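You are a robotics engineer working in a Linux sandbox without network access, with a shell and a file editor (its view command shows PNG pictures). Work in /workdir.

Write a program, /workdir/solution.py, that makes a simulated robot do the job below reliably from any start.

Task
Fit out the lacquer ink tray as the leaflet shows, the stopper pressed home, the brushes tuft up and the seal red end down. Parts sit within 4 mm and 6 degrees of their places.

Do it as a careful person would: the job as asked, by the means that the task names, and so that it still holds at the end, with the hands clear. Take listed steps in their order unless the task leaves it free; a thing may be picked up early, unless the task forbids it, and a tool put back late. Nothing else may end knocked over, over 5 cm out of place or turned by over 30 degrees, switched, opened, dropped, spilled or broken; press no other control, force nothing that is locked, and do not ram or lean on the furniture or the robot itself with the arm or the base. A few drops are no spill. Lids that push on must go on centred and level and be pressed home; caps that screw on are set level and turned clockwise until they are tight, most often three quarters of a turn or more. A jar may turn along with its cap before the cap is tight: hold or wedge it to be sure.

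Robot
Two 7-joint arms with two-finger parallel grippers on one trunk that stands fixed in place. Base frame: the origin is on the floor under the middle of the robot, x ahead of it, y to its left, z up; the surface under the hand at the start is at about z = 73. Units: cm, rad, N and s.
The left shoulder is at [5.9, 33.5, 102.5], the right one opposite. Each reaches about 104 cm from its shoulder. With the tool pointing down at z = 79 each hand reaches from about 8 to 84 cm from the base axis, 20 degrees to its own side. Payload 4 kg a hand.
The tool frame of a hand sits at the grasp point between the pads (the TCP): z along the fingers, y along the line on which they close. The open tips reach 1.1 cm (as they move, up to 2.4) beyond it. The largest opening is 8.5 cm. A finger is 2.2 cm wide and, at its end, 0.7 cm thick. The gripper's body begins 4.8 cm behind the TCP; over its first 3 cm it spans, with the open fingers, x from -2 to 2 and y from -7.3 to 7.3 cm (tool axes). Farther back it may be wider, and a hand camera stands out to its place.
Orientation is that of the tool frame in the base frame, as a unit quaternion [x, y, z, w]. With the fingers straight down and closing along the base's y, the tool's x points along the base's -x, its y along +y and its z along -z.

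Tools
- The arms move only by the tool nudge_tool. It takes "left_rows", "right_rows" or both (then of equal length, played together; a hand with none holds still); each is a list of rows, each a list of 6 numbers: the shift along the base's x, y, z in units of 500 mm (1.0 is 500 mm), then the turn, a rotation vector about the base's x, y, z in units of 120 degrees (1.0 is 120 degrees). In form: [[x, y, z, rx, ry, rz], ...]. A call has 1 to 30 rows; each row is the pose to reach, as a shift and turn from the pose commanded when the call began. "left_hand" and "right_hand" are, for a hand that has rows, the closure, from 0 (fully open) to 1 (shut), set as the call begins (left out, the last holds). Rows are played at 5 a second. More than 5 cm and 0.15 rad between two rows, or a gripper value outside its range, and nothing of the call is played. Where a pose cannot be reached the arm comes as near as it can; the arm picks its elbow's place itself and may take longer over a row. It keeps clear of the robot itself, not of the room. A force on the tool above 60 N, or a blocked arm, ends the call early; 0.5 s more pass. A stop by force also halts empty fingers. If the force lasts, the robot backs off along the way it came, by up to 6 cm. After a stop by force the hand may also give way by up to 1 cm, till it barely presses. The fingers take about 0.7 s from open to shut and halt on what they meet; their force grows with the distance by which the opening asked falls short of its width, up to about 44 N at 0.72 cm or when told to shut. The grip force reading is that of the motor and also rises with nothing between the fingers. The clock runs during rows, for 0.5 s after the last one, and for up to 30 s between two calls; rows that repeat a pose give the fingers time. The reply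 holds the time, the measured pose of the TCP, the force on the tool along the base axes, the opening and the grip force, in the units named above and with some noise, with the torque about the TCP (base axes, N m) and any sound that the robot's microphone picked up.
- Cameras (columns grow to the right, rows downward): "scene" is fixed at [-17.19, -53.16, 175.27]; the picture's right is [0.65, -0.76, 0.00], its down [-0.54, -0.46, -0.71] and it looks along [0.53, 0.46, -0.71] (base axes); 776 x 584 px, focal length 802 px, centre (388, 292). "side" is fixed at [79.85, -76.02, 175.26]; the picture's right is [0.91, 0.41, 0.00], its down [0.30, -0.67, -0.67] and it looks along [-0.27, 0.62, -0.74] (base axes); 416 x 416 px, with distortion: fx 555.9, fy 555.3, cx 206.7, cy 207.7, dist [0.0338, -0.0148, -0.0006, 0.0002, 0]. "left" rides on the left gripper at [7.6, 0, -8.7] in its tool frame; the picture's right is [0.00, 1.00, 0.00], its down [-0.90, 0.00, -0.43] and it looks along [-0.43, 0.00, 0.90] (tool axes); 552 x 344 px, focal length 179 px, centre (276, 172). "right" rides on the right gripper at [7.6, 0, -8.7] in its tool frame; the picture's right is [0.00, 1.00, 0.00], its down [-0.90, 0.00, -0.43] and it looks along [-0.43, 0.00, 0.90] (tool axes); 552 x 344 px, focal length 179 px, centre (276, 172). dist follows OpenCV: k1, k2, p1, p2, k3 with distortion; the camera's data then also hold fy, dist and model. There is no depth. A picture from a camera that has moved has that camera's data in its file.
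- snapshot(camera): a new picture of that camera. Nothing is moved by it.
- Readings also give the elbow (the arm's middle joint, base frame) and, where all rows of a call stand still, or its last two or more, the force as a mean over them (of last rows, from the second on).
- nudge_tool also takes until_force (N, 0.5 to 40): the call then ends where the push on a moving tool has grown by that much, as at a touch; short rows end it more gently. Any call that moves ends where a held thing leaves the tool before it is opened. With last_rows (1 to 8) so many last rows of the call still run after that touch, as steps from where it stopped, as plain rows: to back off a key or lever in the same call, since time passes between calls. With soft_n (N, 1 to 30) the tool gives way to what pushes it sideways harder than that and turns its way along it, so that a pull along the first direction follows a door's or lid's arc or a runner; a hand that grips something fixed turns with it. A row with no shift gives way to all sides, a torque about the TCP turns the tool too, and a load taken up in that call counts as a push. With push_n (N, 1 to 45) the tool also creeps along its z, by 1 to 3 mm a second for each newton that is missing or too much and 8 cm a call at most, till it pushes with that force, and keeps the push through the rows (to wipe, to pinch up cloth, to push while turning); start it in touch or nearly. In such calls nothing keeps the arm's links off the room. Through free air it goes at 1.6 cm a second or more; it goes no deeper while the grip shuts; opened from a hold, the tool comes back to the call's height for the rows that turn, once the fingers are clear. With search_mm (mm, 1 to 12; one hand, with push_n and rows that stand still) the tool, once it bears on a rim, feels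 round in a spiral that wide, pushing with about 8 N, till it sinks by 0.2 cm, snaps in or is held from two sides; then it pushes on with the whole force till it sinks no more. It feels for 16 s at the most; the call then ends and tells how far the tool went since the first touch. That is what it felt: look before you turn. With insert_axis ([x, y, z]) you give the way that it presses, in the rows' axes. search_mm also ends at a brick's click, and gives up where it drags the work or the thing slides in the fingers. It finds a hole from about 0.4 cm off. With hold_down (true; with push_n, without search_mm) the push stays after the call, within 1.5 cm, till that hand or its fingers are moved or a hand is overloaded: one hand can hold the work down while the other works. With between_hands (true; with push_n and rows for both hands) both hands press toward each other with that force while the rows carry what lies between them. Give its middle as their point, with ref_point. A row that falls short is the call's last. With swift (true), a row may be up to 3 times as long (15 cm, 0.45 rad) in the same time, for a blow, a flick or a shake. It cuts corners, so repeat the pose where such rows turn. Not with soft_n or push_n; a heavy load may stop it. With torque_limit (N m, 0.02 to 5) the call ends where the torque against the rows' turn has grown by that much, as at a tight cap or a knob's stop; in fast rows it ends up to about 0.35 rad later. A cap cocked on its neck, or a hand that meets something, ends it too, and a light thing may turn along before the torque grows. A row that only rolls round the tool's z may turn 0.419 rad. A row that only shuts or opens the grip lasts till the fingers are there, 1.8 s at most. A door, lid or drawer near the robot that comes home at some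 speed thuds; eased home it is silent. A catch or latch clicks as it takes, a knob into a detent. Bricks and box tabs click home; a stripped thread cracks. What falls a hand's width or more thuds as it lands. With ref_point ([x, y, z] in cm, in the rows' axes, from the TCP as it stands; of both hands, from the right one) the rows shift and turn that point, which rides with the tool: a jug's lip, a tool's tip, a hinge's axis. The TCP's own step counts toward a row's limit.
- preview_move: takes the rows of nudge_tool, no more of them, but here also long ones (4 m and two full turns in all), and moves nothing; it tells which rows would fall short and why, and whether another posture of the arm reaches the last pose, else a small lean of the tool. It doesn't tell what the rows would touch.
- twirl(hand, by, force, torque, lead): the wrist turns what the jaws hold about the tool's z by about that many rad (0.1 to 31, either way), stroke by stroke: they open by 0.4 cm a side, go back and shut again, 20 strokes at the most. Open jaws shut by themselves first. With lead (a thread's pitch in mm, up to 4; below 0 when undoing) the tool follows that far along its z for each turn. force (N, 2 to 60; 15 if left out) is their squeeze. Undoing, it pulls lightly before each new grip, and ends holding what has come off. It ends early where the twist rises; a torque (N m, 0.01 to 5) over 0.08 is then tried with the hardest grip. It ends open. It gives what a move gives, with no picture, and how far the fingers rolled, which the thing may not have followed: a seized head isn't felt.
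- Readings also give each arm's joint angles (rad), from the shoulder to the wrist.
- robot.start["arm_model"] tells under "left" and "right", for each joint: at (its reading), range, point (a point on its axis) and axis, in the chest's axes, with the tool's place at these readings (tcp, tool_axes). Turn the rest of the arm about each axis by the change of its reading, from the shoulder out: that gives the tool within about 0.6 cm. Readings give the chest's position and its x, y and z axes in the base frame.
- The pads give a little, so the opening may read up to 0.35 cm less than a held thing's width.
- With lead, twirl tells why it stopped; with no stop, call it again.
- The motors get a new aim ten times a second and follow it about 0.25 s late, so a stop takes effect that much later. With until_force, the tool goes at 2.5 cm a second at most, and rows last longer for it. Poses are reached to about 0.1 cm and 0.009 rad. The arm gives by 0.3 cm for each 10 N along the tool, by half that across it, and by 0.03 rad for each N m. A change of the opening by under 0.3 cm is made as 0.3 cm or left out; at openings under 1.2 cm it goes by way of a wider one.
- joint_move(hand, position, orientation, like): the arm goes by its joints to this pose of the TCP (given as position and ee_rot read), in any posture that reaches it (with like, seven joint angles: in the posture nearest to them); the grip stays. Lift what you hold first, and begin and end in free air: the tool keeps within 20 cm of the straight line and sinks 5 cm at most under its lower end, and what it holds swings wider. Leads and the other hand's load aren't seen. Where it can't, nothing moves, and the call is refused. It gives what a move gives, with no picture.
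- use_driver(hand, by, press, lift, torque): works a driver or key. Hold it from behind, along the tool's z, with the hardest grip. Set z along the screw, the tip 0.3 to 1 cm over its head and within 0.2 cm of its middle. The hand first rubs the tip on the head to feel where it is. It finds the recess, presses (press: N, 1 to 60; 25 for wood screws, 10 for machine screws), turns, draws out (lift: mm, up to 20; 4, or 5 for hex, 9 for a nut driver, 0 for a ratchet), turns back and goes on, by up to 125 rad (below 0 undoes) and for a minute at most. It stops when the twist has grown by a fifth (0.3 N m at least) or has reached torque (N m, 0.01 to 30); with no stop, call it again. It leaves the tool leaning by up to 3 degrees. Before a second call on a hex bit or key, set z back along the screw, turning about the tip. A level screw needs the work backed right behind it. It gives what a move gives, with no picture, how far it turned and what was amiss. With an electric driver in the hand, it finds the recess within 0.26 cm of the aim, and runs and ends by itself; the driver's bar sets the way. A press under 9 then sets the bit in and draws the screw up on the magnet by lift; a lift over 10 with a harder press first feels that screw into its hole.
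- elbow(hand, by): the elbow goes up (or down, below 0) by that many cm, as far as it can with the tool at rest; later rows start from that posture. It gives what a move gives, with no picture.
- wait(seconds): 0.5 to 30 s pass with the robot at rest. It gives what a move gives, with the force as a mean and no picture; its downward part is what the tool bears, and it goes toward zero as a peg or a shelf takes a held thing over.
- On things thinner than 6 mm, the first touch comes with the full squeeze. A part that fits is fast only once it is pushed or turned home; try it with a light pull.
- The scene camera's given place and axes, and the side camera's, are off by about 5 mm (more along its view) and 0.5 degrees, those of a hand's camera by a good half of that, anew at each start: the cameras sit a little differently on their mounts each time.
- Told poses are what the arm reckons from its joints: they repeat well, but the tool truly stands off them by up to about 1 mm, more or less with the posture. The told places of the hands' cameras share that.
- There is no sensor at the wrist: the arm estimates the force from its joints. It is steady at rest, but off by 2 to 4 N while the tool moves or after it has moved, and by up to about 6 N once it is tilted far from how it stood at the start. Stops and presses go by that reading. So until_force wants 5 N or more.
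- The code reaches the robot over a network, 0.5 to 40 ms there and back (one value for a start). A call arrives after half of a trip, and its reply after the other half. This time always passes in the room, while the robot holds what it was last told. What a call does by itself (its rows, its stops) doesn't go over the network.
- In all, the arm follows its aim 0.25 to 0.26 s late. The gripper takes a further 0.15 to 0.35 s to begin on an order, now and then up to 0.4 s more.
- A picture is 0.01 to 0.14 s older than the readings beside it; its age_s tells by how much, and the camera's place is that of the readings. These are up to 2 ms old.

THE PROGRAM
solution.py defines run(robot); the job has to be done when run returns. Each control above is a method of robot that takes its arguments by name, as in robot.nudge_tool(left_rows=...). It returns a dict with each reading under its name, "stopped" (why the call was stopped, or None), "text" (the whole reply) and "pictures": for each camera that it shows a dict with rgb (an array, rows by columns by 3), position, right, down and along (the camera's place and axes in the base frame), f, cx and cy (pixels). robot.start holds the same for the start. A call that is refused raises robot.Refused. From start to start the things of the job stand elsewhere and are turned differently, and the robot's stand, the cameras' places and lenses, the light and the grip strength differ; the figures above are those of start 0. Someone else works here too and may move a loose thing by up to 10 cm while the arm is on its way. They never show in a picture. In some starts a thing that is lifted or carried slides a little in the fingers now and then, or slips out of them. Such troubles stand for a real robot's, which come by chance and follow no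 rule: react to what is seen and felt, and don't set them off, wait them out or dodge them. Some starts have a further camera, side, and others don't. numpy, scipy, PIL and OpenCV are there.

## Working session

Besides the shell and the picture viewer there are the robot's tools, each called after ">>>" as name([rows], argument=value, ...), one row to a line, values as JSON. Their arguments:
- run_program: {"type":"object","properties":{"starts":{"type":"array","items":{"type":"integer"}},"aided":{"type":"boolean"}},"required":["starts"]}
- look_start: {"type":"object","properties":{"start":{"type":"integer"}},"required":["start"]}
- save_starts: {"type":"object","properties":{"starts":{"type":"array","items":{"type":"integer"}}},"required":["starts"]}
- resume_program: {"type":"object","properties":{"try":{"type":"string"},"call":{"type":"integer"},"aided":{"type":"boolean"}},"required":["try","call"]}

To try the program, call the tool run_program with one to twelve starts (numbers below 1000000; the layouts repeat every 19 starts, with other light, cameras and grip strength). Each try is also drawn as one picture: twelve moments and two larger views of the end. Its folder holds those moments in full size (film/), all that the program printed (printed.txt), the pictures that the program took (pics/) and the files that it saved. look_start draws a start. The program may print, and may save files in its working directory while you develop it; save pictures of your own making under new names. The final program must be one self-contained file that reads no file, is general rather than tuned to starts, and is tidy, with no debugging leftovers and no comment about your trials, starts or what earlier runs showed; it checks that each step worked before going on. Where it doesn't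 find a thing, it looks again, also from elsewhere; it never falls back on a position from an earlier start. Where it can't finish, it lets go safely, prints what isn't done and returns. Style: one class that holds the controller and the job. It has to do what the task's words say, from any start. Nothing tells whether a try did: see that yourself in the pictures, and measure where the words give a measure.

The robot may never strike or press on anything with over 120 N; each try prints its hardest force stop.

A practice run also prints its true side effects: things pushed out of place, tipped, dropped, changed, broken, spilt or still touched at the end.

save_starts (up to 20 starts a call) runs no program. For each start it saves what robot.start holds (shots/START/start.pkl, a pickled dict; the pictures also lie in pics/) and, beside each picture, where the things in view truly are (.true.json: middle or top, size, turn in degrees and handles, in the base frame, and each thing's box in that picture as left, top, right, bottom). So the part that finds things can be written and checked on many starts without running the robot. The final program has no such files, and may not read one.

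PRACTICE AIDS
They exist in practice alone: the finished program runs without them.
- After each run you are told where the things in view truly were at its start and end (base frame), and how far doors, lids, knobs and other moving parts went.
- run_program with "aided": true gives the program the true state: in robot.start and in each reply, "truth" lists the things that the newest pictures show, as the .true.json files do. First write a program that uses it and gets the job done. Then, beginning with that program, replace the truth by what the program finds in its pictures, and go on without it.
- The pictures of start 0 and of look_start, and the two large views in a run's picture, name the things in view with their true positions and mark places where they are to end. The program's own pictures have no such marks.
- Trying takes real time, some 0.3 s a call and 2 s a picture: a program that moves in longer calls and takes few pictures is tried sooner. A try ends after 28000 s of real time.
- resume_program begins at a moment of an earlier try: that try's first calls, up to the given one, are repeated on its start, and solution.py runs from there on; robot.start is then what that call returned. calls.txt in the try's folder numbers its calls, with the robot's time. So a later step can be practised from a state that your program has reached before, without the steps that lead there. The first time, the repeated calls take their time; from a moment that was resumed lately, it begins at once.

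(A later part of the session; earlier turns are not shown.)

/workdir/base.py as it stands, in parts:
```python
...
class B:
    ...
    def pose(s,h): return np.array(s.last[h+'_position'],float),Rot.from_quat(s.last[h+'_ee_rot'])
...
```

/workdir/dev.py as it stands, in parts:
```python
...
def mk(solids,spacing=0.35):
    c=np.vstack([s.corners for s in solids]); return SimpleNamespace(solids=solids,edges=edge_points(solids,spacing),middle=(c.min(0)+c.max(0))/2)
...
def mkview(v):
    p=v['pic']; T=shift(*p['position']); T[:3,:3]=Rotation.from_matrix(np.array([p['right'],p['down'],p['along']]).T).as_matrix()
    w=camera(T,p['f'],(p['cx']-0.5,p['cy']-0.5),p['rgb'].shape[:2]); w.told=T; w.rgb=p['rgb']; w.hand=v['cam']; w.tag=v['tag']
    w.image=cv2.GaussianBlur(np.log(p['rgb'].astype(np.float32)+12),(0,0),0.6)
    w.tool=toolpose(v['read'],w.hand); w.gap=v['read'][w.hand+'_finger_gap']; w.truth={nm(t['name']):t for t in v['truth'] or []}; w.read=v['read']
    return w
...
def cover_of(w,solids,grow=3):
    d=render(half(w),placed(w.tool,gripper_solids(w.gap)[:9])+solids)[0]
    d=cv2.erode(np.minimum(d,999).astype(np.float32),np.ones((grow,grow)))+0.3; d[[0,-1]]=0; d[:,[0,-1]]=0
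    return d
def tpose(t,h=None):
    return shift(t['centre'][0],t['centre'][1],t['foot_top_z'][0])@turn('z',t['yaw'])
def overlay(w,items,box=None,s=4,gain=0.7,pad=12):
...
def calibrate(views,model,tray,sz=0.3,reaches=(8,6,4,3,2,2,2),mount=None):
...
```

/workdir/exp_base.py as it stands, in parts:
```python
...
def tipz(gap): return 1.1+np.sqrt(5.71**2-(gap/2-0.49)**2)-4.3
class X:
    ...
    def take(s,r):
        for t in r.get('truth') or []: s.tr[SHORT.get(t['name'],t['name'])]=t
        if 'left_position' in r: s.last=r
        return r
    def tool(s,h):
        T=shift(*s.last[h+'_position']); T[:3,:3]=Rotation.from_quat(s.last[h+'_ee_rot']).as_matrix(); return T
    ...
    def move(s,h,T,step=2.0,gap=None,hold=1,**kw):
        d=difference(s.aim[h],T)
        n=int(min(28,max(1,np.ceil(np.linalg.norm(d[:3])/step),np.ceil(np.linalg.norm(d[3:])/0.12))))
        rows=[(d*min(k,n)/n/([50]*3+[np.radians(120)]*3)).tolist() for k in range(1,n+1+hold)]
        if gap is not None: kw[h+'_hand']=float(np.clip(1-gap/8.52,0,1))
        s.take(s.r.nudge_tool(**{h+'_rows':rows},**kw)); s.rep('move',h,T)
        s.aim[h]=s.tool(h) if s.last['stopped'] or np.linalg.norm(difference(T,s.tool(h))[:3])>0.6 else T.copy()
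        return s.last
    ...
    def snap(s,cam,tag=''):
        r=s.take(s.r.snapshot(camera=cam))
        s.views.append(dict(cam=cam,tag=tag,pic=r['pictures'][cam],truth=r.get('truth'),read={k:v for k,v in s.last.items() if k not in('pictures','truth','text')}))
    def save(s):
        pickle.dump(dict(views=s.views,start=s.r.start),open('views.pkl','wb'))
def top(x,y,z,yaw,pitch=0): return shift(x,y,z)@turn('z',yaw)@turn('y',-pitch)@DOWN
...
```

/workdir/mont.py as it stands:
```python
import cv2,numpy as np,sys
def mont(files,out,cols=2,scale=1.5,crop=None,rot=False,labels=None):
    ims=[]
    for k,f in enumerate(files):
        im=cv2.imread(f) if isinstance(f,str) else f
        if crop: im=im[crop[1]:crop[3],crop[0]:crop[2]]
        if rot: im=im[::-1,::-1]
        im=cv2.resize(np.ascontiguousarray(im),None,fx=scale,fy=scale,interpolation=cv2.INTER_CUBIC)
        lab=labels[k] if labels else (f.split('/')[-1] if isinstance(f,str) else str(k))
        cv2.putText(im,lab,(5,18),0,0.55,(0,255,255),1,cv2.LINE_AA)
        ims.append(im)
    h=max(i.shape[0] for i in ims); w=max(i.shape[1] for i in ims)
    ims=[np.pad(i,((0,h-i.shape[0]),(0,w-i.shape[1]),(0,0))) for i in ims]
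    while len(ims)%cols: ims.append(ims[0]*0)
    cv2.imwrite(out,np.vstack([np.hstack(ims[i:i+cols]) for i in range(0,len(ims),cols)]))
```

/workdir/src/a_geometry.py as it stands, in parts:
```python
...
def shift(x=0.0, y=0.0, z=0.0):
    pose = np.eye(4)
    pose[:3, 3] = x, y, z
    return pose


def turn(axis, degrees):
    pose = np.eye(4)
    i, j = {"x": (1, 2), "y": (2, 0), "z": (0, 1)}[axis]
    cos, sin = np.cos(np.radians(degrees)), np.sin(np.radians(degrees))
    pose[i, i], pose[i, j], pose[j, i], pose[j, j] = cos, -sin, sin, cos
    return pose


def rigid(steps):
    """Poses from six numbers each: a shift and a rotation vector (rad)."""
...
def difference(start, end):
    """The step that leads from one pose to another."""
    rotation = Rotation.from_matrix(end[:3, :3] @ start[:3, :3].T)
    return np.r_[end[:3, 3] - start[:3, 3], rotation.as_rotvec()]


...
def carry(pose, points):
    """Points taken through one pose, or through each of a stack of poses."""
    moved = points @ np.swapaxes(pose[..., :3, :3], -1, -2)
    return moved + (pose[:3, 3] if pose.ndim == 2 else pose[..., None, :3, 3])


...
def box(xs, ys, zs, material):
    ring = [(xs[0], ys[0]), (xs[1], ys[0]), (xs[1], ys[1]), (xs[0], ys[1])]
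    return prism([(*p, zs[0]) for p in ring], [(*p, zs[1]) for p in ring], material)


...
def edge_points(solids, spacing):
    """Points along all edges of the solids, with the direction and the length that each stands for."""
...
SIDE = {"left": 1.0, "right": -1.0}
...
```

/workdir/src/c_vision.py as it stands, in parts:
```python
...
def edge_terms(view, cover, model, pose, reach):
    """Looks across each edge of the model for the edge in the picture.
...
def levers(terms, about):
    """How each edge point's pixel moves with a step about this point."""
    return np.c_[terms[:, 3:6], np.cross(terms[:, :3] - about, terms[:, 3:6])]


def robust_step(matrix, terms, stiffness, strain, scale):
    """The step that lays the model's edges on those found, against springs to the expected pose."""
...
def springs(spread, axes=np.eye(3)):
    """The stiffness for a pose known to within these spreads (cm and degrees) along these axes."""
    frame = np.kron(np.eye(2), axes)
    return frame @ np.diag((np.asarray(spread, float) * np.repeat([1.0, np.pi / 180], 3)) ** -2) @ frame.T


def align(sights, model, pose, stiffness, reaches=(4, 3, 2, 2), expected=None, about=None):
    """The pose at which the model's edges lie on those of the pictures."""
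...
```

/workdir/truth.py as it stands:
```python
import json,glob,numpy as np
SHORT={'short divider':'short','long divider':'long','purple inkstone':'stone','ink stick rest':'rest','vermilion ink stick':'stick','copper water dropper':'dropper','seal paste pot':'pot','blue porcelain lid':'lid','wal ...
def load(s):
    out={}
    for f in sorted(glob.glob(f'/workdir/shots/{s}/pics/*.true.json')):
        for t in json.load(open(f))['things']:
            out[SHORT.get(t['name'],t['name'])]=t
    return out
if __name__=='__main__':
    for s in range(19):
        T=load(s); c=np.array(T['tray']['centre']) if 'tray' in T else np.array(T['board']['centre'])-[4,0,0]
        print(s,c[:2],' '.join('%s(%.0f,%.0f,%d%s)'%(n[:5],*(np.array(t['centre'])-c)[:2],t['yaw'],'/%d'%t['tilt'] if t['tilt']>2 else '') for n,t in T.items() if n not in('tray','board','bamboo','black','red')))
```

View /workdir/v/a.png

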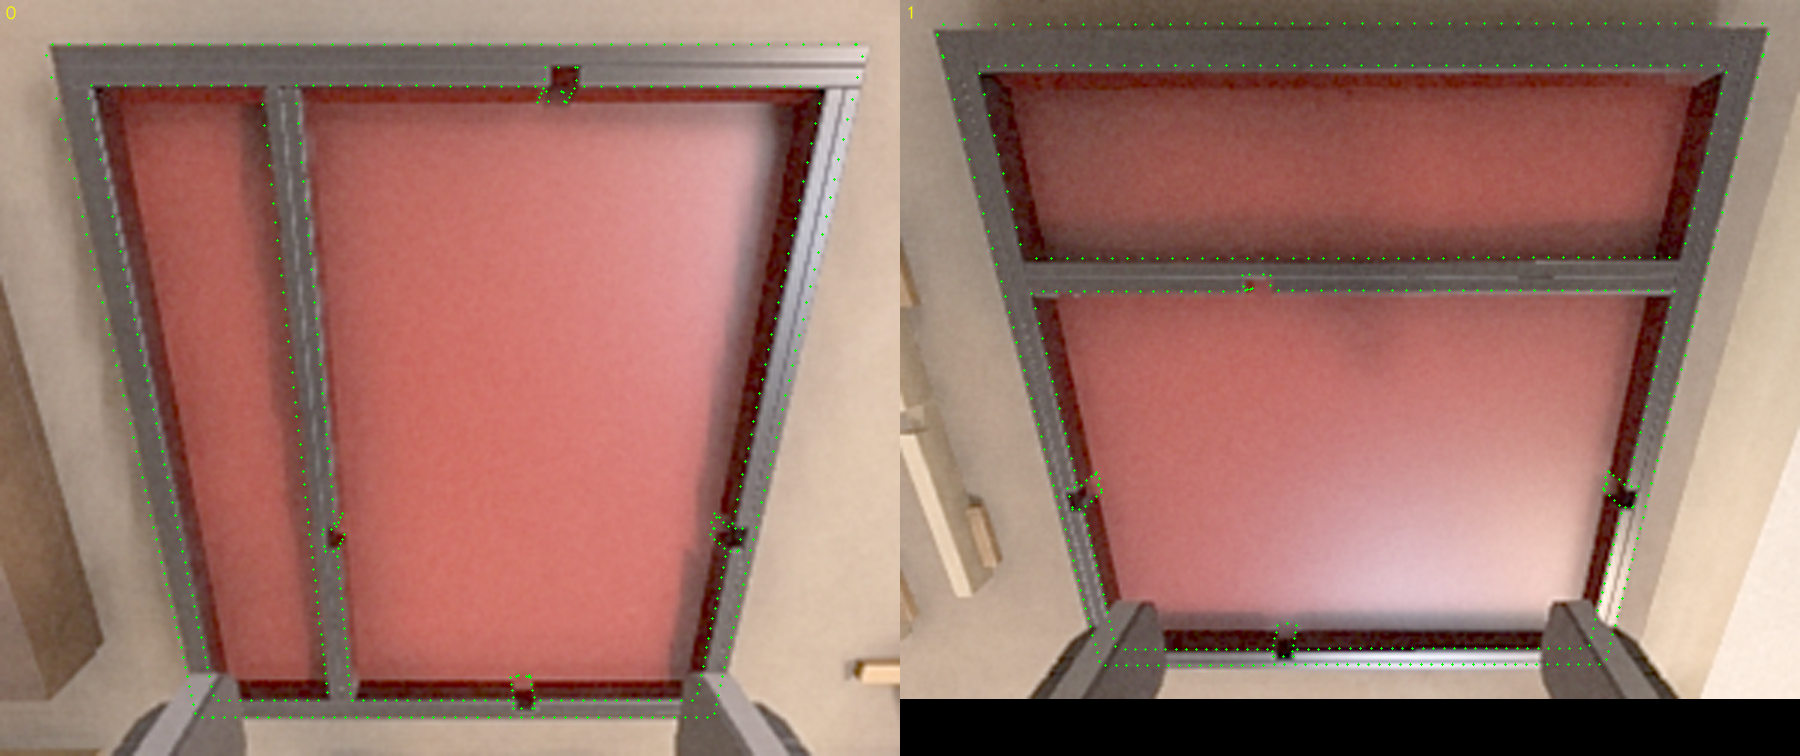

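```bash
cd /workdir && cat >> dev.py <<'EOF'
def load_views(run): return [mkview(v) for v in pickle.load(open(f'/workdir/runs/{run}/views.pkl','rb'))['views']]
def dim_jac(build,p,spacing):
    m=mk(build(p),spacing); D=[]
    for k in range(len(p)):
        q=p.copy(); q[k]+=1e-5; e=edge_points(build(q),spacing).points
        D.append((e-m.edges.points)/1e-5 if e.shape==m.edges.points.shape else 0*m.edges.points)
    return m,np.stack(D,-1)
def dim_terms(w,cover,m,D,pose,reach):
    from scipy.spatial import cKDTree
    t=edge_terms(w,cover,m,pose,reach)
    idx=cKDTree(carry(pose,m.edges.points)).query(t[:,:3])[1]
    return t,np.einsum('ni,nik->nk',t[:,3:6]@pose[:3,:3],D[idx])
EOF
cat > t_dims.py <<'EOF'
from dev import *
names='L0 L1 M0 M1 R0 R1 N0 N1 F0 F1 sx0 sx1 sy0 sy1 dn df dl dm floor wall'.split()
p=np.array([-9.3,-8.55,3.7,4.5,8.55,9.3,-9.5,-8.75,8.75,9.5,-2.82,-2.08,2.23,2.97,.37,.37,.37,.37,.4,2.0])+1e-3*np.arange(20)
def build(p):
    L0,L1,M0,M1,R0,R1,N0,N1,F0,F1,sx0,sx1,sy0,sy1,dn,df,dl,dm,fl,wa=p; H=(fl,wa)
    S=[box((L0,R1),(N0,F1),(0,fl),'lacquer'),box((R0,R1),(N0,F1),H,'lacquer'),box((L0,L1-dl),(N0,F1),H,'lacquer'),box((M0+dm,M1),(N1,F0),H,'lacquer'),
       box((L0,R1),(N0,N1-dn),H,'lacquer'),box((L0,R1),(F0+df,F1),H,'lacquer')]
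    for ys in ((N1-.5,N1),(F0,F0+.5)): S+=[box(xs,ys,H,'lacquer') for xs in ((L1,sx0),(sx1,R0))]
    for xs in ((L1-.5,L1),(M0,M0+.5)): S+=[box(xs,ys,H,'lacquer') for ys in ((N1-.5,sy0),(sy1,F0+.5))]
    return S
G=[]
for run in [f'005_start{s}' for s in range(10)]+['007_start18']:
    V=load_views(run)
    for h in SIDE:
        W=[w for w in V if w.hand==h and w.tag=='cal' and 'tray' in w.truth]
        if h=='right' and run[-2:] in('t3','t4','t7'): continue
        T0=tpose(W[0].truth['tray']); tray,mount,_=calibrate(W,mk(build(p),0.4),T0,sz=0.01); G.append([W,T0,mount,run])
p0=p.copy(); n=len(p)
for it,reach in enumerate((3,2,2,2,2,2)):
    m,D=dim_jac(build,p,0.3); M=[];T=[]
    for k,(W,T0,mount,_) in enumerate(G):
        for w in W:
            w.pose=w.told@mount; t,J=dim_terms(w,cover_of(w,[],7),m,D,T0,reach)
            A=np.zeros((len(t),n+6*len(G))); A[:,:n]=J; A[:,n+6*k:n+6*k+6]=-levers(t,w.pose[:3,3])@np.kron(np.eye(2),w.pose[:3,:3]); M.append(A);T.append(t)
    K=np.diag(np.r_[np.full(n,25.),np.tile(np.diag(springs([.3]*6)),len(G))]); T=np.vstack(T)
    st=robust_step(np.vstack(M),T,K,np.r_[p-p0,np.concatenate([difference(np.eye(4),g[2]) for g in G])],reach/2)
    p=p+st[:n]
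    for k,g in enumerate(G): g[2]=g[2]@rigid(st[n+6*k:n+6*k+6])
    print(np.median(abs(T[:,6])).round(3),end=' ')
print(); print(' '.join('%s=%.3f'%x for x in zip(names,p)))
A=np.array([difference(np.eye(4),g[2])*[1,1,1,57,57,57] for g in G]); print(A.mean(0),A.std(0))
pickle.dump({(g[3],g[0][0].hand):g[2] for g in G},open('mounts.pkl','wb'))
m=mk(build(p),0.3)
for W,T0,mount,run in G:
    tray,mt,T=calibrate(W,m,T0); print(run[4:],W[0].hand,difference(T0,tray)[[0,1,2,5]]*[1,1,1,57],end=' | ')
EOF
python3 t_dims.py
```

```text
0.681 0.396 0.38 0.376 0.376 0.376 
L0=-9.310 L1=-8.521 M0=3.675 M1=4.479 R0=8.468 R1=9.264 N0=-9.444 N1=-8.689 F0=8.710 F1=9.520 sx0=-2.783 sx1=-2.084 sy0=2.184 sy1=2.856 dn=0.395 df=0.394 dl=0.407 dm=0.391 floor=0.653 wall=1.913
[ 0.05 -0.06  0.11 -0.13 -0.05  0.01] [0.24 0.17 0.24 0.28 0.38 0.25]
start0 left [0.01 0.06 0.04 0.08] | start0 right [-0.1  -0.06  0.03 -0.15] | start1 left [-0.02  0.03  0.12 -0.02] | start1 right [ 0.14 -0.05 -0.14  0.44] | start2 left [-0.15 -0.12 -0.31  0.44] | start2 right [ 0.03  0.03 -0.08  0.07] | start3 left [ 0.04  0.04  0.05 -0.28] | start4 left [ 0.02 -0.   -0.04 -0.1 ] | start5 left [ 0.04 -0.14 -0.1  -0.07] | start5 right [-0.14  0.07  0.05 -0.08] | start6 left [-0.08  0.03  0.05 -0.23] | start6 right [ 0.03 -0.01 -0.04 -0.11] | start7 left [-0.01 -0.08  0.05  0.15] | start8 left [-0.11 -0.03  0.09 -0.14] | start8 right [-0.02 -0.1   0.04  0.09] | start9 left [-0.17 -0.02  0.1   0.35] | start9 right [ 0.    0.04  0.02 -0.19] | start18 left [ 0.02  0.09  0.07 -0.06] | start18 right [ 0.   -0.03 -0.04 -0.23] | 
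```

```bash
cd /workdir && cat >> t_dims.py <<'EOF'
print()
# per-view free pose
rows=[]
for W,T0,mount,run in G:
    for w in W:
        w.pose=w.told@mount; c=cover_of(w,[],7)
        P=align([(w,c)],m,T0,springs([.3,.3,.3,.5,.5,.5])); t=edge_terms(w,c,m,P,2)
        rows.append([*(difference(T0,P)*[1,1,1,57,57,57]),np.median(abs(t[:,6]))])
rows=np.array(rows); print(rows.mean(0),rows.std(0))
ims=[]
for k in (0,4,9,17):
    W,T0,mount,run=G[k]; w=W[1]; c=cover_of(w,[],7); P=align([(w,c)],m,T0,springs([.3,.3,.3,.5,.5,.5])); ims.append(overlay(w,[(m,P)],s=950,gain=0.5,pad=5))
mont(ims,'v/a.png',2,1)
EOF
python3 t_dims.py | tail -1
```

```text
[-0.02 -0.   -0.01 -0.03 -0.03 -0.01  0.19] [0.07 0.05 0.04 0.33 0.32 0.1  0.08]
```

View /workdir/v/a.png

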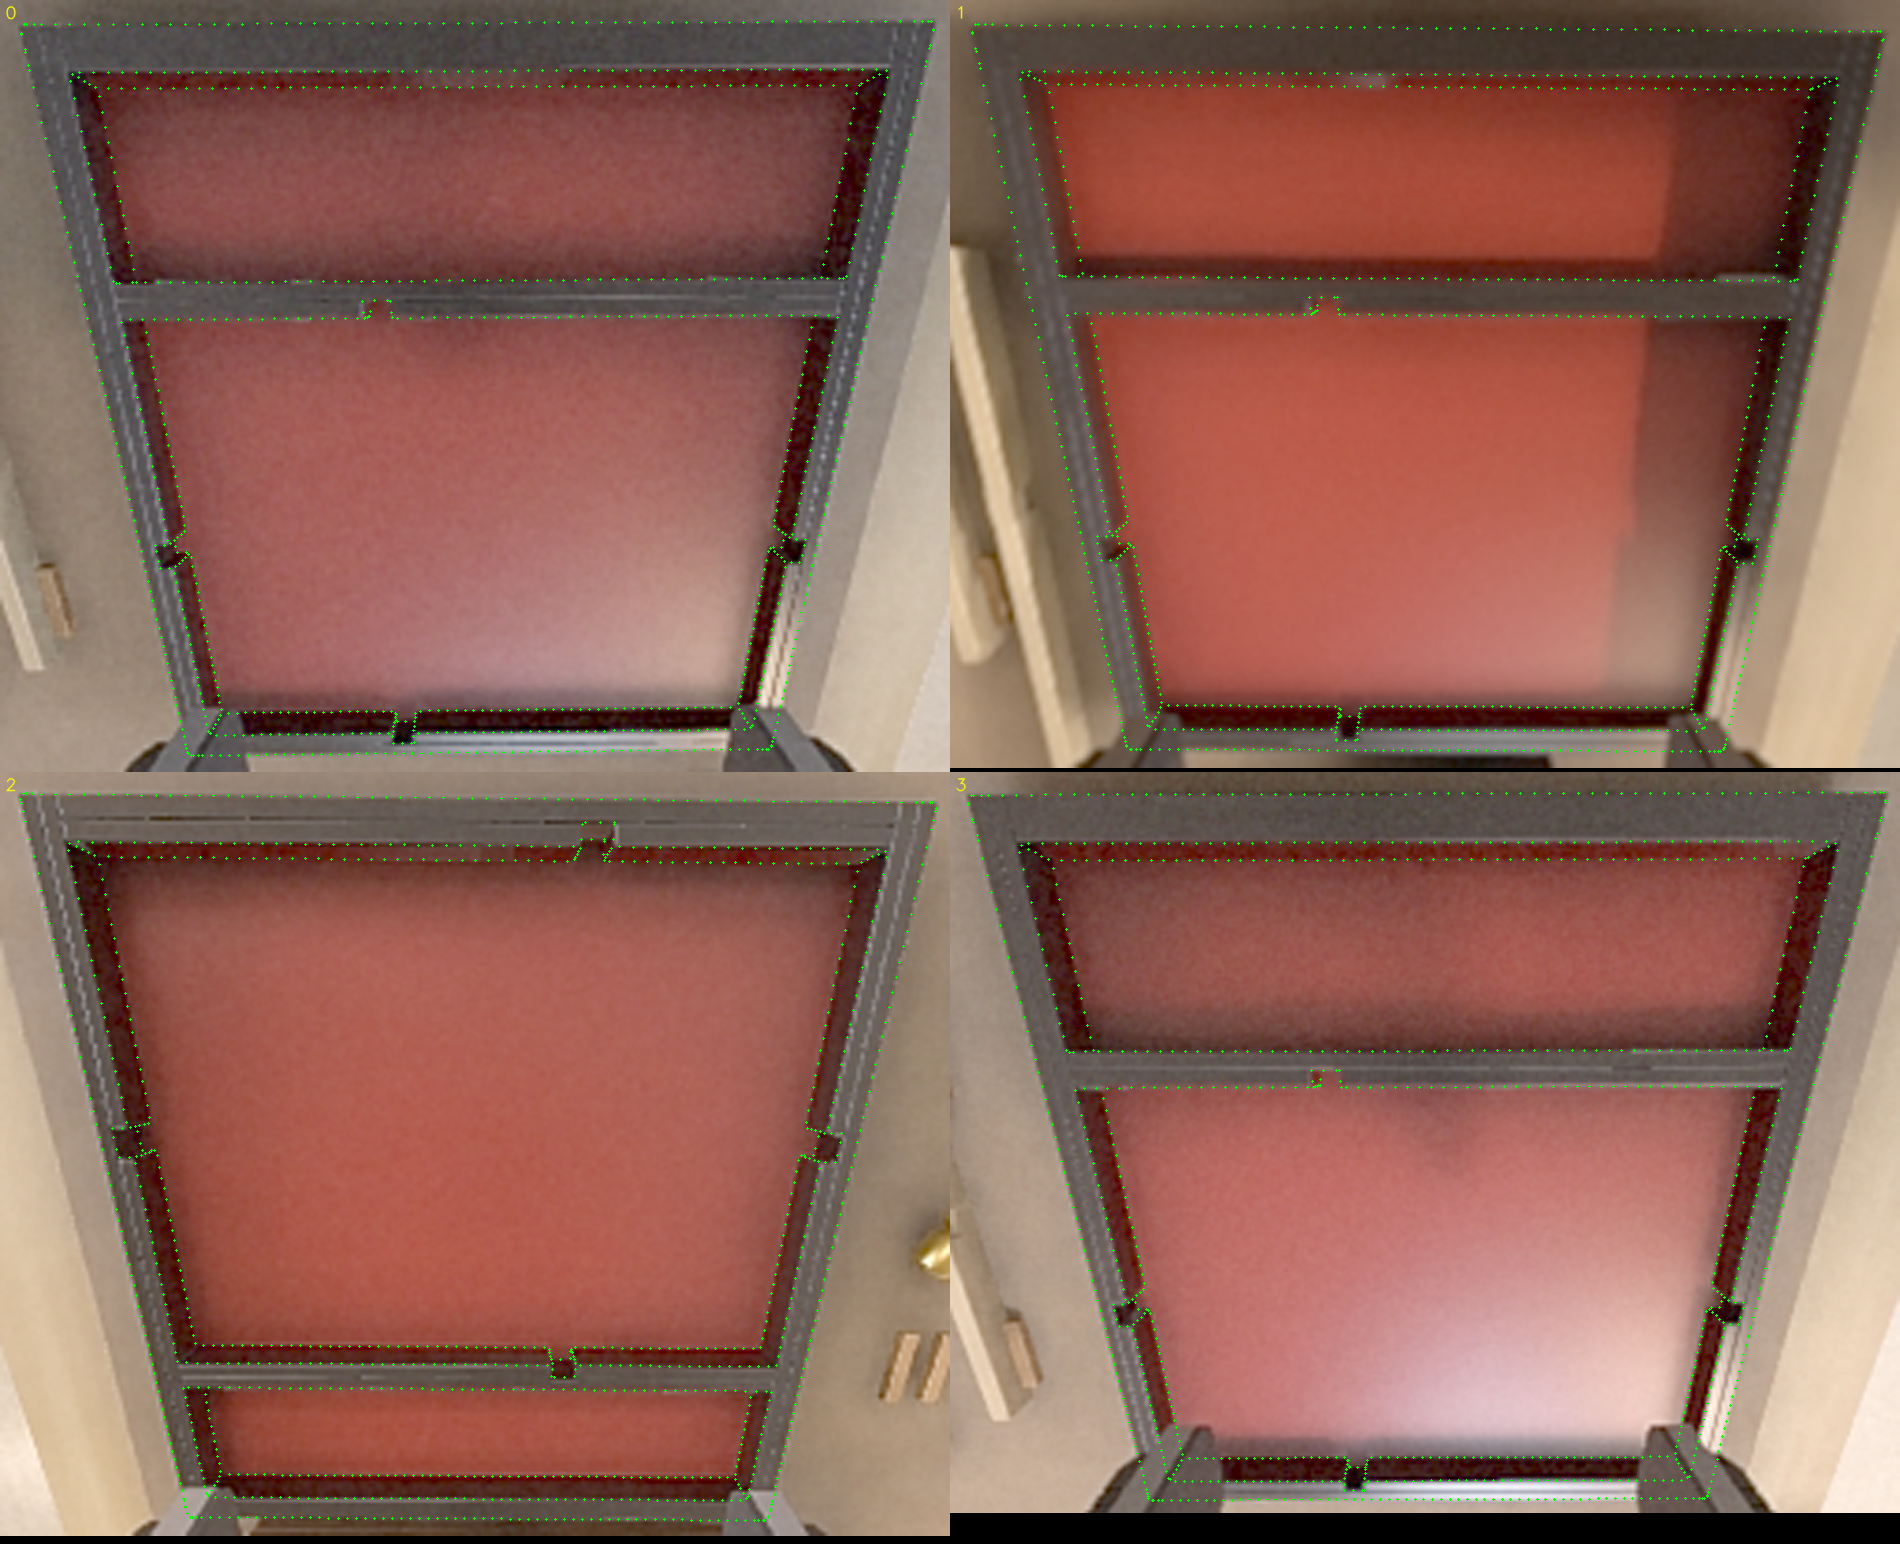

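```bash
cd /workdir && cat > exp3.py <<'EOF'
def run(robot):
    x=X(robot)
    try: go(x)
    finally: x.save()
def rowsof(ds): return [(np.array(d,float)/([50]*3+[np.radians(120)]*3)).tolist() for d in ds]
def go(x):
    for cam in ('left','right'): x.snap(cam)
    c=np.array(x.tr['tray']['centre']); h='left'
    mode=['search','wiggle'][int(c[0]+c[1])//5%2]
    x.p('MODE',mode,c)
    x.take(x.r.nudge_tool(right_rows=rowsof([[-1.5*k,-2*k,0,0,0,-0.1*k] for k in range(1,9)])))
    for name,w,bite,goal,yaw,H in (('short',0.6,0.9,(2.5,2.4),90,1.4),('long',0.6,0.9,(0,2.4),0,1.4),('stone',5.6,0.85,(-3.25,-0.8),0,2.5)):
        x.snap(h)
        t=x.tr[name]; p=t['centre']; z=73.9+H-bite+tipz(w)
        G=top(p[0],p[1],z,(t['yaw']+(90 if name=='stone' else 0))%180)
        x.move(h,shift(0,0,6)@G,4.5,gap=w+1.8); x.snap(h,name+'_pre')
        if np.linalg.norm(np.array(x.tr[name]['centre'])-p)>0.2:
            t=x.tr[name]; p=t['centre']; G=top(p[0],p[1],z,(t['yaw']+(90 if name=='stone' else 0))%180); x.move(h,shift(0,0,6)@G,4.5)
        x.move(h,G,2); x.move(h,G,gap=0,hold=3); x.move(h,shift(0,0,4)@G,3)
        seat=top(c[0]+goal[0],c[1]+goal[1],z+0.6,yaw)
        for k,(dx,dy,dr) in enumerate(((0,0,0),(0,0.12,0),(0.15,-0.1,0.4),(0,0,-0.8),(0,0,0))):
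            S=seat@shift(dx,dy,0)@turn('z',dr)
            x.move(h,shift(0,0,2.4)@S,3)
            if k==0: x.snap(h,name+'_hover')
            t0=x.last['t']
            x.move(h,shift(0,0,-0.3)@S,0.5,until_force=6.0,hold=0)
            left=x.tool(h)[2,3]-seat[2,3]; msg='%s %s off %s first %.2f'%(mode,name,(dx,dy,dr),left)
            if left>0.6:
                if k in (0,1): x.snap(h,name+'_touch')
                t0=x.last['t']
                if mode=='search': r=x.take(x.r.nudge_tool(left_rows=rowsof([[0]*6]*2),push_n=8.0,search_mm=3.0))
                else:
                    R=S[:3,:3]; n=20; ds=[]
                    for i in range(1,n+1):
                        a=0.25*min(1,(i+2)/14)*(i<n); ds.append([*(R@[0.6*a*np.sin(i*0.55),a*np.sin(i*1.25),0]),0,0,0])
                    r=x.take(x.r.nudge_tool(left_rows=rowsof(ds),push_n=6.0))
                d=difference(seat,x.tool(h)); x.p(r['text'].split('chest axes')[1][50:])
                msg+=' then %s in %.1f s F %s %s'%(np.r_[d[:3],d[3:]*57],x.last['t']-t0,x.last['left_force'],str(x.last['stopped'])[:60]); x.aim[h]=x.tool(h)
                if k in (1,2): x.snap(h,name+'_after'); msg+=' truth %s %s'%(np.array(x.tr[name]['centre'])-c,x.tr[name]['tilt'])
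            x.p('RES',msg)
            if k<4: x.move(h,shift(0,0,2.4)@x.aim[h],1.5)
        x.move(h,x.aim[h],gap=w+1.0,hold=3); x.move(h,shift(0,0,9)@x.aim[h],3); x.snap(h,name+'_done')
        x.p('RES final',name,np.array(x.tr[name]['centre'])-c,x.tr[name]['yaw'],x.tr[name]['tilt'],'tray',np.array(x.tr['tray']['centre'])-c)
EOF
cat src/a_geometry.py exp_base.py exp3.py > solution.py; python3 -c "
import truth
for s in (1,6,11,14,4,20,25,30,33):
    c=truth.load(s%19)['tray']['centre']; print(s,c,int(c[0]+c[1])//5%2)"
```

```text
1 [46.0, 2.0, 74.9] 1
6 [51.0, 2.0, 74.9] 0
11 [41.0, -3.0, 74.9] 1
14 [46.0, 2.0, 74.9] 1
Traceback (most recent call last):
  File "<string>", line 4, in <module>
    c=truth.load(s%19)['tray']['centre']; print(s,c,int(c[0]+c[1])//5%2)
      ~~~~~~~~~~~~~~~~^^^^^^^^
KeyError: 'tray'
```

>>> run_program(starts=[1,6,11,14,25,30], aided=true)

```text
start 1: the program ran to its end; ended at 115 s after 86 calls; force stops 0; side effects: none; picture: runs/008_start1/film.png
truly, at the start (base frame, cm): short divider middle [60.0, 2.0, 74.6], turned -90.0 degrees; long divider middle [64.0, 2.0, 74.6], turned -90.0 degrees; purple inkstone middle [42.5, 18.5, 75.1], turned -90.0 degrees; ink stick rest middle [38.4, 31.5, 75.1], turned 82.0 degrees; vermilion ink stick middle [64.6, 18.1, 74.6], turned -7.0 degrees; copper water dropper middle [57.0, 32.4, 75.6], turned 42.0 degrees; seal paste pot middle [34.9, -21.8, 75.1], turned 76.0 degrees; blue porcelain lid middle [46.3, -23.5, 75.2], turned 115.0 degrees; walnut brush stand middle [45.0, -13.0, 75.7], turned -90.0 degrees; bamboo writing brush middle [60.0, -15.0, 83.8], turned -90.0 degrees; black writing brush middle [60.0, -21.0, 83.0], turned -90.0 degrees; red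 writing brush middle [60.0, -27.0, 82.1], turned -90.0 degrees; green stone seal middle [60.4, -30.7, 77.0], turned 11.0 degrees; brass stopper middle [50.9, 23.8, 74.6], turned 105.0 degrees; lacquer ink tray middle [46.0, 2.0, 74.9], turned -90.0 degrees; ink kit board middle [50.0, 2.0, 75.0], turned -90.0 degrees
truly, at the end (base frame, cm): short divider middle [48.4, 4.5, 75.2], turned -90.0 degrees; long divider middle [45.9, 4.4, 75.7], turned -180.0 degrees; purple inkstone middle [42.7, 1.2, 75.7], turned -90.0 degrees; ink stick rest middle [38.4, 31.5, 75.1], turned 82.0 degrees; vermilion ink stick middle [64.6, 18.1, 74.6], turned -7.0 degrees; copper water dropper middle [57.0, 32.4, 75.6], turned 42.0 degrees; seal paste pot middle [34.9, -21.8, 75.1], turned 76.0 degrees; blue porcelain lid middle [46.3, -23.5, 75.2], turned 115.0 degrees; walnut brush stand middle [45.0, -13.0, 75.7], turned -90.0 degrees; bamboo writing brush middle [60.0, -15.0, 83.8], turned -90.0 degrees; black writing brush middle [60.0, -21.0, 83.0], turned -90.0 degrees; red writing brush middle [60.0, -27.0, 82.1], turned -90.0 degrees; green stone seal middle [60.4, -30.7, 77.0], turned 11.0 degrees; brass stopper middle [50.9, 23.8, 74.6], turned 105.0 degrees; lacquer ink tray middle [45.9, 2.0, 74.9], turned -90.0 degrees; ink kit board middle [50.0, 2.0, 75.0], turned -90.0 degrees

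start 6: the program ran to its end; ended at 122 s after 85 calls; force stops 0; side effects: none; picture: runs/008_start6/film.png
truly, at the start (base frame, cm): short divider middle [65.0, 2.0, 74.6], turned -90.0 degrees; long divider middle [69.0, 2.0, 74.6], turned -90.0 degrees; purple inkstone middle [47.5, 18.5, 75.1], turned -90.0 degrees; ink stick rest middle [45.6, 32.7, 75.1], turned 23.0 degrees; vermilion ink stick middle [60.5, 15.3, 75.0], turned -69.0 degrees; copper water dropper middle [58.3, 33.6, 75.6], turned -124.0 degrees; seal paste pot middle [40.6, -24.7, 75.1], turned 81.0 degrees; blue porcelain lid middle [51.5, -28.8, 75.2], turned -99.0 degrees; walnut brush stand middle [52.0, -12.1, 75.7], turned -100.0 degrees; bamboo writing brush middle [65.0, -15.0, 83.8], turned -90.0 degrees; black writing brush middle [65.0, -21.0, 83.0], turned -90.0 degrees; red writing brush middle [65.0, -27.0, 82.1], turned -90.0 degrees; green stone seal middle [71.6, -32.2, 76.1], turned 136.0 degrees; brass stopper middle [62.5, 22.8, 74.6], turned -34.0 degrees; lacquer ink tray middle [51.0, 2.0, 74.9], turned -90.0 degrees; ink kit board middle [55.0, 2.0, 75.0], turned -90.0 degrees
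truly, at the end (base frame, cm): short divider middle [53.2, 4.3, 75.2], turned -90.0 degrees; long divider middle [69.0, 1.9, 74.6], turned -90.0 degrees; purple inkstone middle [47.8, 1.1, 76.4], turned -90.0 degrees; ink stick rest middle [45.6, 32.7, 75.1], turned 23.0 degrees; vermilion ink stick middle [60.4, 15.3, 75.0], turned -69.0 degrees; copper water dropper middle [58.3, 33.6, 75.6], turned -124.0 degrees; seal paste pot middle [40.6, -24.7, 75.1], turned 81.0 degrees; blue porcelain lid middle [51.5, -28.8, 75.2], turned -99.0 degrees; walnut brush stand middle [52.0, -12.1, 75.7], turned -100.0 degrees; bamboo writing brush middle [65.0, -15.0, 83.8], turned -90.0 degrees; black writing brush middle [65.0, -21.0, 83.0], turned -90.0 degrees; red writing brush middle [65.0, -27.0, 82.1], turned -90.0 degrees; green stone seal middle [71.6, -32.2, 76.1], turned 136.0 degrees; brass stopper middle [62.5, 22.8, 74.6], turned -34.0 degrees; lacquer ink tray middle [50.7, 1.9, 74.9], turned -90.0 degrees; ink kit board middle [55.0, 2.0, 75.0], turned -90.0 degrees

start 11: the program ran to its end; ended at 125 s after 89 calls; force stops 0; side effects: none; picture: runs/008_start11/film.png
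truly, at the start (base frame, cm): short divider middle [55.0, -3.0, 74.6], turned -90.0 degrees; long divider middle [59.0, -3.0, 74.6], turned -90.0 degrees; purple inkstone middle [37.5, 13.5, 75.1], turned -90.0 degrees; ink stick rest middle [38.9, 25.9, 75.1], turned -48.0 degrees; vermilion ink stick middle [51.5, 18.2, 74.6], turned 93.0 degrees; copper water dropper middle [57.9, 28.6, 75.6], turned 98.0 degrees; seal paste pot middle [36.0, -24.7, 75.1], turned 83.0 degrees; blue porcelain lid middle [45.4, -28.0, 75.2], turned 136.0 degrees; walnut brush stand middle [40.0, -18.0, 75.7], turned -90.0 degrees; bamboo writing brush middle [55.0, -20.0, 83.8], turned -90.0 degrees; black writing brush middle [55.0, -26.0, 83.0], turned -90.0 degrees; red writing brush middle [55.0, -32.0, 82.1], turned -90.0 degrees; green stone seal middle [29.1, -32.8, 77.0], turned 79.0 degrees; brass stopper middle [60.5, 13.7, 74.6], turned 5.0 degrees; lacquer ink tray middle [41.0, -3.0, 74.9], turned -90.0 degrees; ink kit board middle [45.0, -3.0, 75.0], turned -90.0 degrees
truly, at the end (base frame, cm): short divider middle [43.3, -0.6, 75.2], turned -90.0 degrees; long divider middle [40.7, -0.6, 75.7], turned -180.0 degrees; purple inkstone middle [37.7, -3.9, 75.7], turned -90.0 degrees; ink stick rest middle [38.9, 25.9, 75.1], turned -48.0 degrees; vermilion ink stick middle [51.5, 18.2, 74.6], turned 93.0 degrees; copper water dropper middle [57.9, 28.6, 75.6], turned 98.0 degrees; seal paste pot middle [36.0, -24.7, 75.1], turned 83.0 degrees; blue porcelain lid middle [45.4, -28.0, 75.2], turned 136.0 degrees; walnut brush stand middle [40.0, -18.0, 75.7], turned -90.0 degrees; bamboo writing brush middle [55.0, -20.0, 83.8], turned -90.0 degrees; black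 writing brush middle [55.0, -26.0, 83.0], turned -90.0 degrees; red writing brush middle [55.0, -32.0, 82.1], turned -90.0 degrees; green stone seal middle [29.1, -32.8, 77.0], turned 79.0 degrees; brass stopper middle [60.5, 13.7, 74.6], turned 5.0 degrees; lacquer ink tray middle [40.8, -3.0, 74.9], turned -90.0 degrees; ink kit board middle [45.0, -3.0, 75.0], turned -90.0 degrees

start 14: the program ran to its end; ended at 119 s after 88 calls; force stops 0; side effects: none; picture: runs/008_start14/film.png
truly, at the start (base frame, cm): short divider middle [60.0, 2.0, 74.6], turned -90.0 degrees; long divider middle [64.0, 2.0, 74.6], turned -90.0 degrees; purple inkstone middle [42.5, 18.5, 75.1], turned -90.0 degrees; ink stick rest middle [42.5, 28.0, 75.1], turned -90.0 degrees; vermilion ink stick middle [31.4, 29.0, 74.1], turned -7.0 degrees; copper water dropper middle [56.2, 23.4, 75.6], turned 54.0 degrees; seal paste pot middle [37.6, -32.4, 74.8], turned -101.0 degrees; blue porcelain lid middle [49.3, -29.8, 75.2], turned -169.0 degrees; walnut brush stand middle [42.3, -19.7, 75.7], turned -120.0 degrees; bamboo writing brush middle [60.0, -15.0, 83.8], turned -90.0 degrees; black writing brush middle [60.0, -21.0, 83.0], turned -90.0 degrees; red writing brush middle [60.0, -27.0, 82.1], turned -90.0 degrees; green stone seal middle [64.2, -27.7, 77.0], turned 158.0 degrees; brass stopper middle [66.8, 33.7, 73.9], turned 9.0 degrees; lacquer ink tray middle [46.0, 2.0, 74.9], turned -90.0 degrees; ink kit board middle [50.0, 2.0, 75.0], turned -90.0 degrees
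truly, at the end (base frame, cm): short divider middle [48.5, 4.3, 75.2], turned -90.0 degrees; long divider middle [45.9, 4.3, 75.7], turned 180.0 degrees; purple inkstone middle [42.9, 1.1, 75.7], turned -90.0 degrees; ink stick rest middle [42.5, 28.0, 75.1], turned -90.0 degrees; vermilion ink stick middle [31.4, 29.0, 74.1], turned -7.0 degrees; copper water dropper middle [56.2, 23.4, 75.6], turned 54.0 degrees; seal paste pot middle [37.6, -32.4, 74.8], turned -100.0 degrees; blue porcelain lid middle [49.3, -29.8, 75.2], turned -169.0 degrees; walnut brush stand middle [42.3, -19.7, 75.7], turned -120.0 degrees; bamboo writing brush middle [60.0, -15.0, 83.8], turned -90.0 degrees; black writing brush middle [60.0, -21.0, 83.0], turned -90.0 degrees; red writing brush middle [60.0, -27.0, 82.1], turned -90.0 degrees; green stone seal middle [64.2, -27.7, 77.0], turned 159.0 degrees; brass stopper middle [66.9, 33.8, 73.9], turned 23.0 degrees; lacquer ink tray middle [45.9, 1.9, 74.9], turned -90.0 degrees; ink kit board middle [50.0, 2.0, 75.0], turned -90.0 degrees

start 25: the program ran to its end; ended at 276 s after 97 calls; force stops 0; side effects: none; picture: runs/008_start25/film.png
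truly, at the start (base frame, cm): short divider middle [65.0, 2.0, 74.6], turned -90.0 degrees; long divider middle [69.0, 2.0, 74.6], turned -90.0 degrees; purple inkstone middle [47.5, 18.5, 75.1], turned -90.0 degrees; ink stick rest middle [45.6, 32.7, 75.1], turned 23.0 degrees; vermilion ink stick middle [60.5, 15.3, 75.0], turned -69.0 degrees; copper water dropper middle [58.3, 33.6, 75.6], turned -124.0 degrees; seal paste pot middle [40.6, -24.7, 75.1], turned 81.0 degrees; blue porcelain lid middle [51.5, -28.8, 75.2], turned -99.0 degrees; walnut brush stand middle [52.0, -12.1, 75.7], turned -100.0 degrees; bamboo writing brush middle [65.0, -15.0, 83.8], turned -90.0 degrees; black writing brush middle [65.0, -21.0, 83.0], turned -90.0 degrees; red writing brush middle [65.0, -27.0, 82.1], turned -90.0 degrees; green stone seal middle [71.6, -32.2, 76.1], turned 136.0 degrees; brass stopper middle [62.5, 22.8, 74.6], turned -34.0 degrees; lacquer ink tray middle [51.0, 2.0, 74.9], turned -90.0 degrees; ink kit board middle [55.0, 2.0, 75.0], turned -90.0 degrees
truly, at the end (base frame, cm): short divider middle [52.7, 5.2, 75.2], turned -91.0 degrees; long divider middle [51.1, 2.1, 76.1], turned 178.0 degrees; purple inkstone middle [47.4, 1.2, 77.4], turned -90.0 degrees; ink stick rest middle [45.6, 32.7, 75.1], turned 23.0 degrees; vermilion ink stick middle [60.4, 15.2, 74.9], turned -69.0 degrees; copper water dropper middle [58.4, 33.6, 75.6], turned -124.0 degrees; seal paste pot middle [40.6, -24.7, 75.1], turned 81.0 degrees; blue porcelain lid middle [51.5, -28.8, 75.2], turned -99.0 degrees; walnut brush stand middle [52.0, -12.1, 75.7], turned -100.0 degrees; bamboo writing brush middle [65.0, -15.0, 83.8], turned -90.0 degrees; black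 writing brush middle [65.0, -21.0, 83.0], turned -90.0 degrees; red writing brush middle [65.0, -27.0, 82.1], turned -90.0 degrees; green stone seal middle [71.6, -32.2, 76.1], turned 136.0 degrees; brass stopper middle [62.6, 22.8, 74.6], turned -34.0 degrees; lacquer ink tray middle [50.2, 2.9, 74.9], turned -91.0 degrees; ink kit board middle [55.0, 2.0, 75.0], turned -90.0 degrees

start 30: the program ran to its end; ended at 142 s after 97 calls; force stops 0; side effects: none; picture: runs/008_start30/film.png
truly, at the start (base frame, cm): short divider middle [55.0, -3.0, 74.6], turned -90.0 degrees; long divider middle [59.0, -3.0, 74.6], turned -90.0 degrees; purple inkstone middle [37.5, 13.5, 75.1], turned -90.0 degrees; ink stick rest middle [38.9, 25.9, 75.1], turned -48.0 degrees; vermilion ink stick middle [51.5, 18.2, 74.6], turned 93.0 degrees; copper water dropper middle [57.9, 28.6, 75.6], turned 98.0 degrees; seal paste pot middle [36.0, -24.7, 75.1], turned 83.0 degrees; blue porcelain lid middle [45.4, -28.0, 75.2], turned 136.0 degrees; walnut brush stand middle [40.0, -18.0, 75.7], turned -90.0 degrees; bamboo writing brush middle [55.0, -20.0, 83.8], turned -90.0 degrees; black writing brush middle [55.0, -26.0, 83.0], turned -90.0 degrees; red writing brush middle [55.0, -32.0, 82.1], turned -90.0 degrees; green stone seal middle [29.1, -32.8, 77.0], turned 79.0 degrees; brass stopper middle [60.5, 13.7, 74.6], turned 5.0 degrees; lacquer ink tray middle [41.0, -3.0, 74.9], turned -90.0 degrees; ink kit board middle [45.0, -3.0, 75.0], turned -90.0 degrees
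truly, at the end (base frame, cm): short divider middle [45.0, -6.4, 76.5], turned -88.0 degrees; long divider middle [41.5, -6.2, 76.7], turned 179.0 degrees; purple inkstone middle [38.2, -2.8, 75.7], turned -91.0 degrees; ink stick rest middle [38.9, 25.9, 75.1], turned -48.0 degrees; vermilion ink stick middle [51.5, 18.2, 74.6], turned 93.0 degrees; copper water dropper middle [57.9, 28.6, 75.6], turned 98.0 degrees; seal paste pot middle [36.0, -24.7, 75.1], turned 83.0 degrees; blue porcelain lid middle [45.4, -28.0, 75.2], turned 136.0 degrees; walnut brush stand middle [40.0, -18.0, 75.7], turned -90.0 degrees; bamboo writing brush middle [55.0, -20.0, 83.8], turned -90.0 degrees; black writing brush middle [55.0, -26.0, 83.0], turned -90.0 degrees; red writing brush middle [55.0, -32.0, 82.1], turned -90.0 degrees; green stone seal middle [29.1, -32.8, 77.0], turned 79.0 degrees; brass stopper middle [60.5, 13.7, 74.6], turned 5.0 degrees; lacquer ink tray middle [40.9, -3.0, 74.9], turned -90.0 degrees; ink kit board middle [45.0, -3.0, 75.0], turned -90.0 degrees
```

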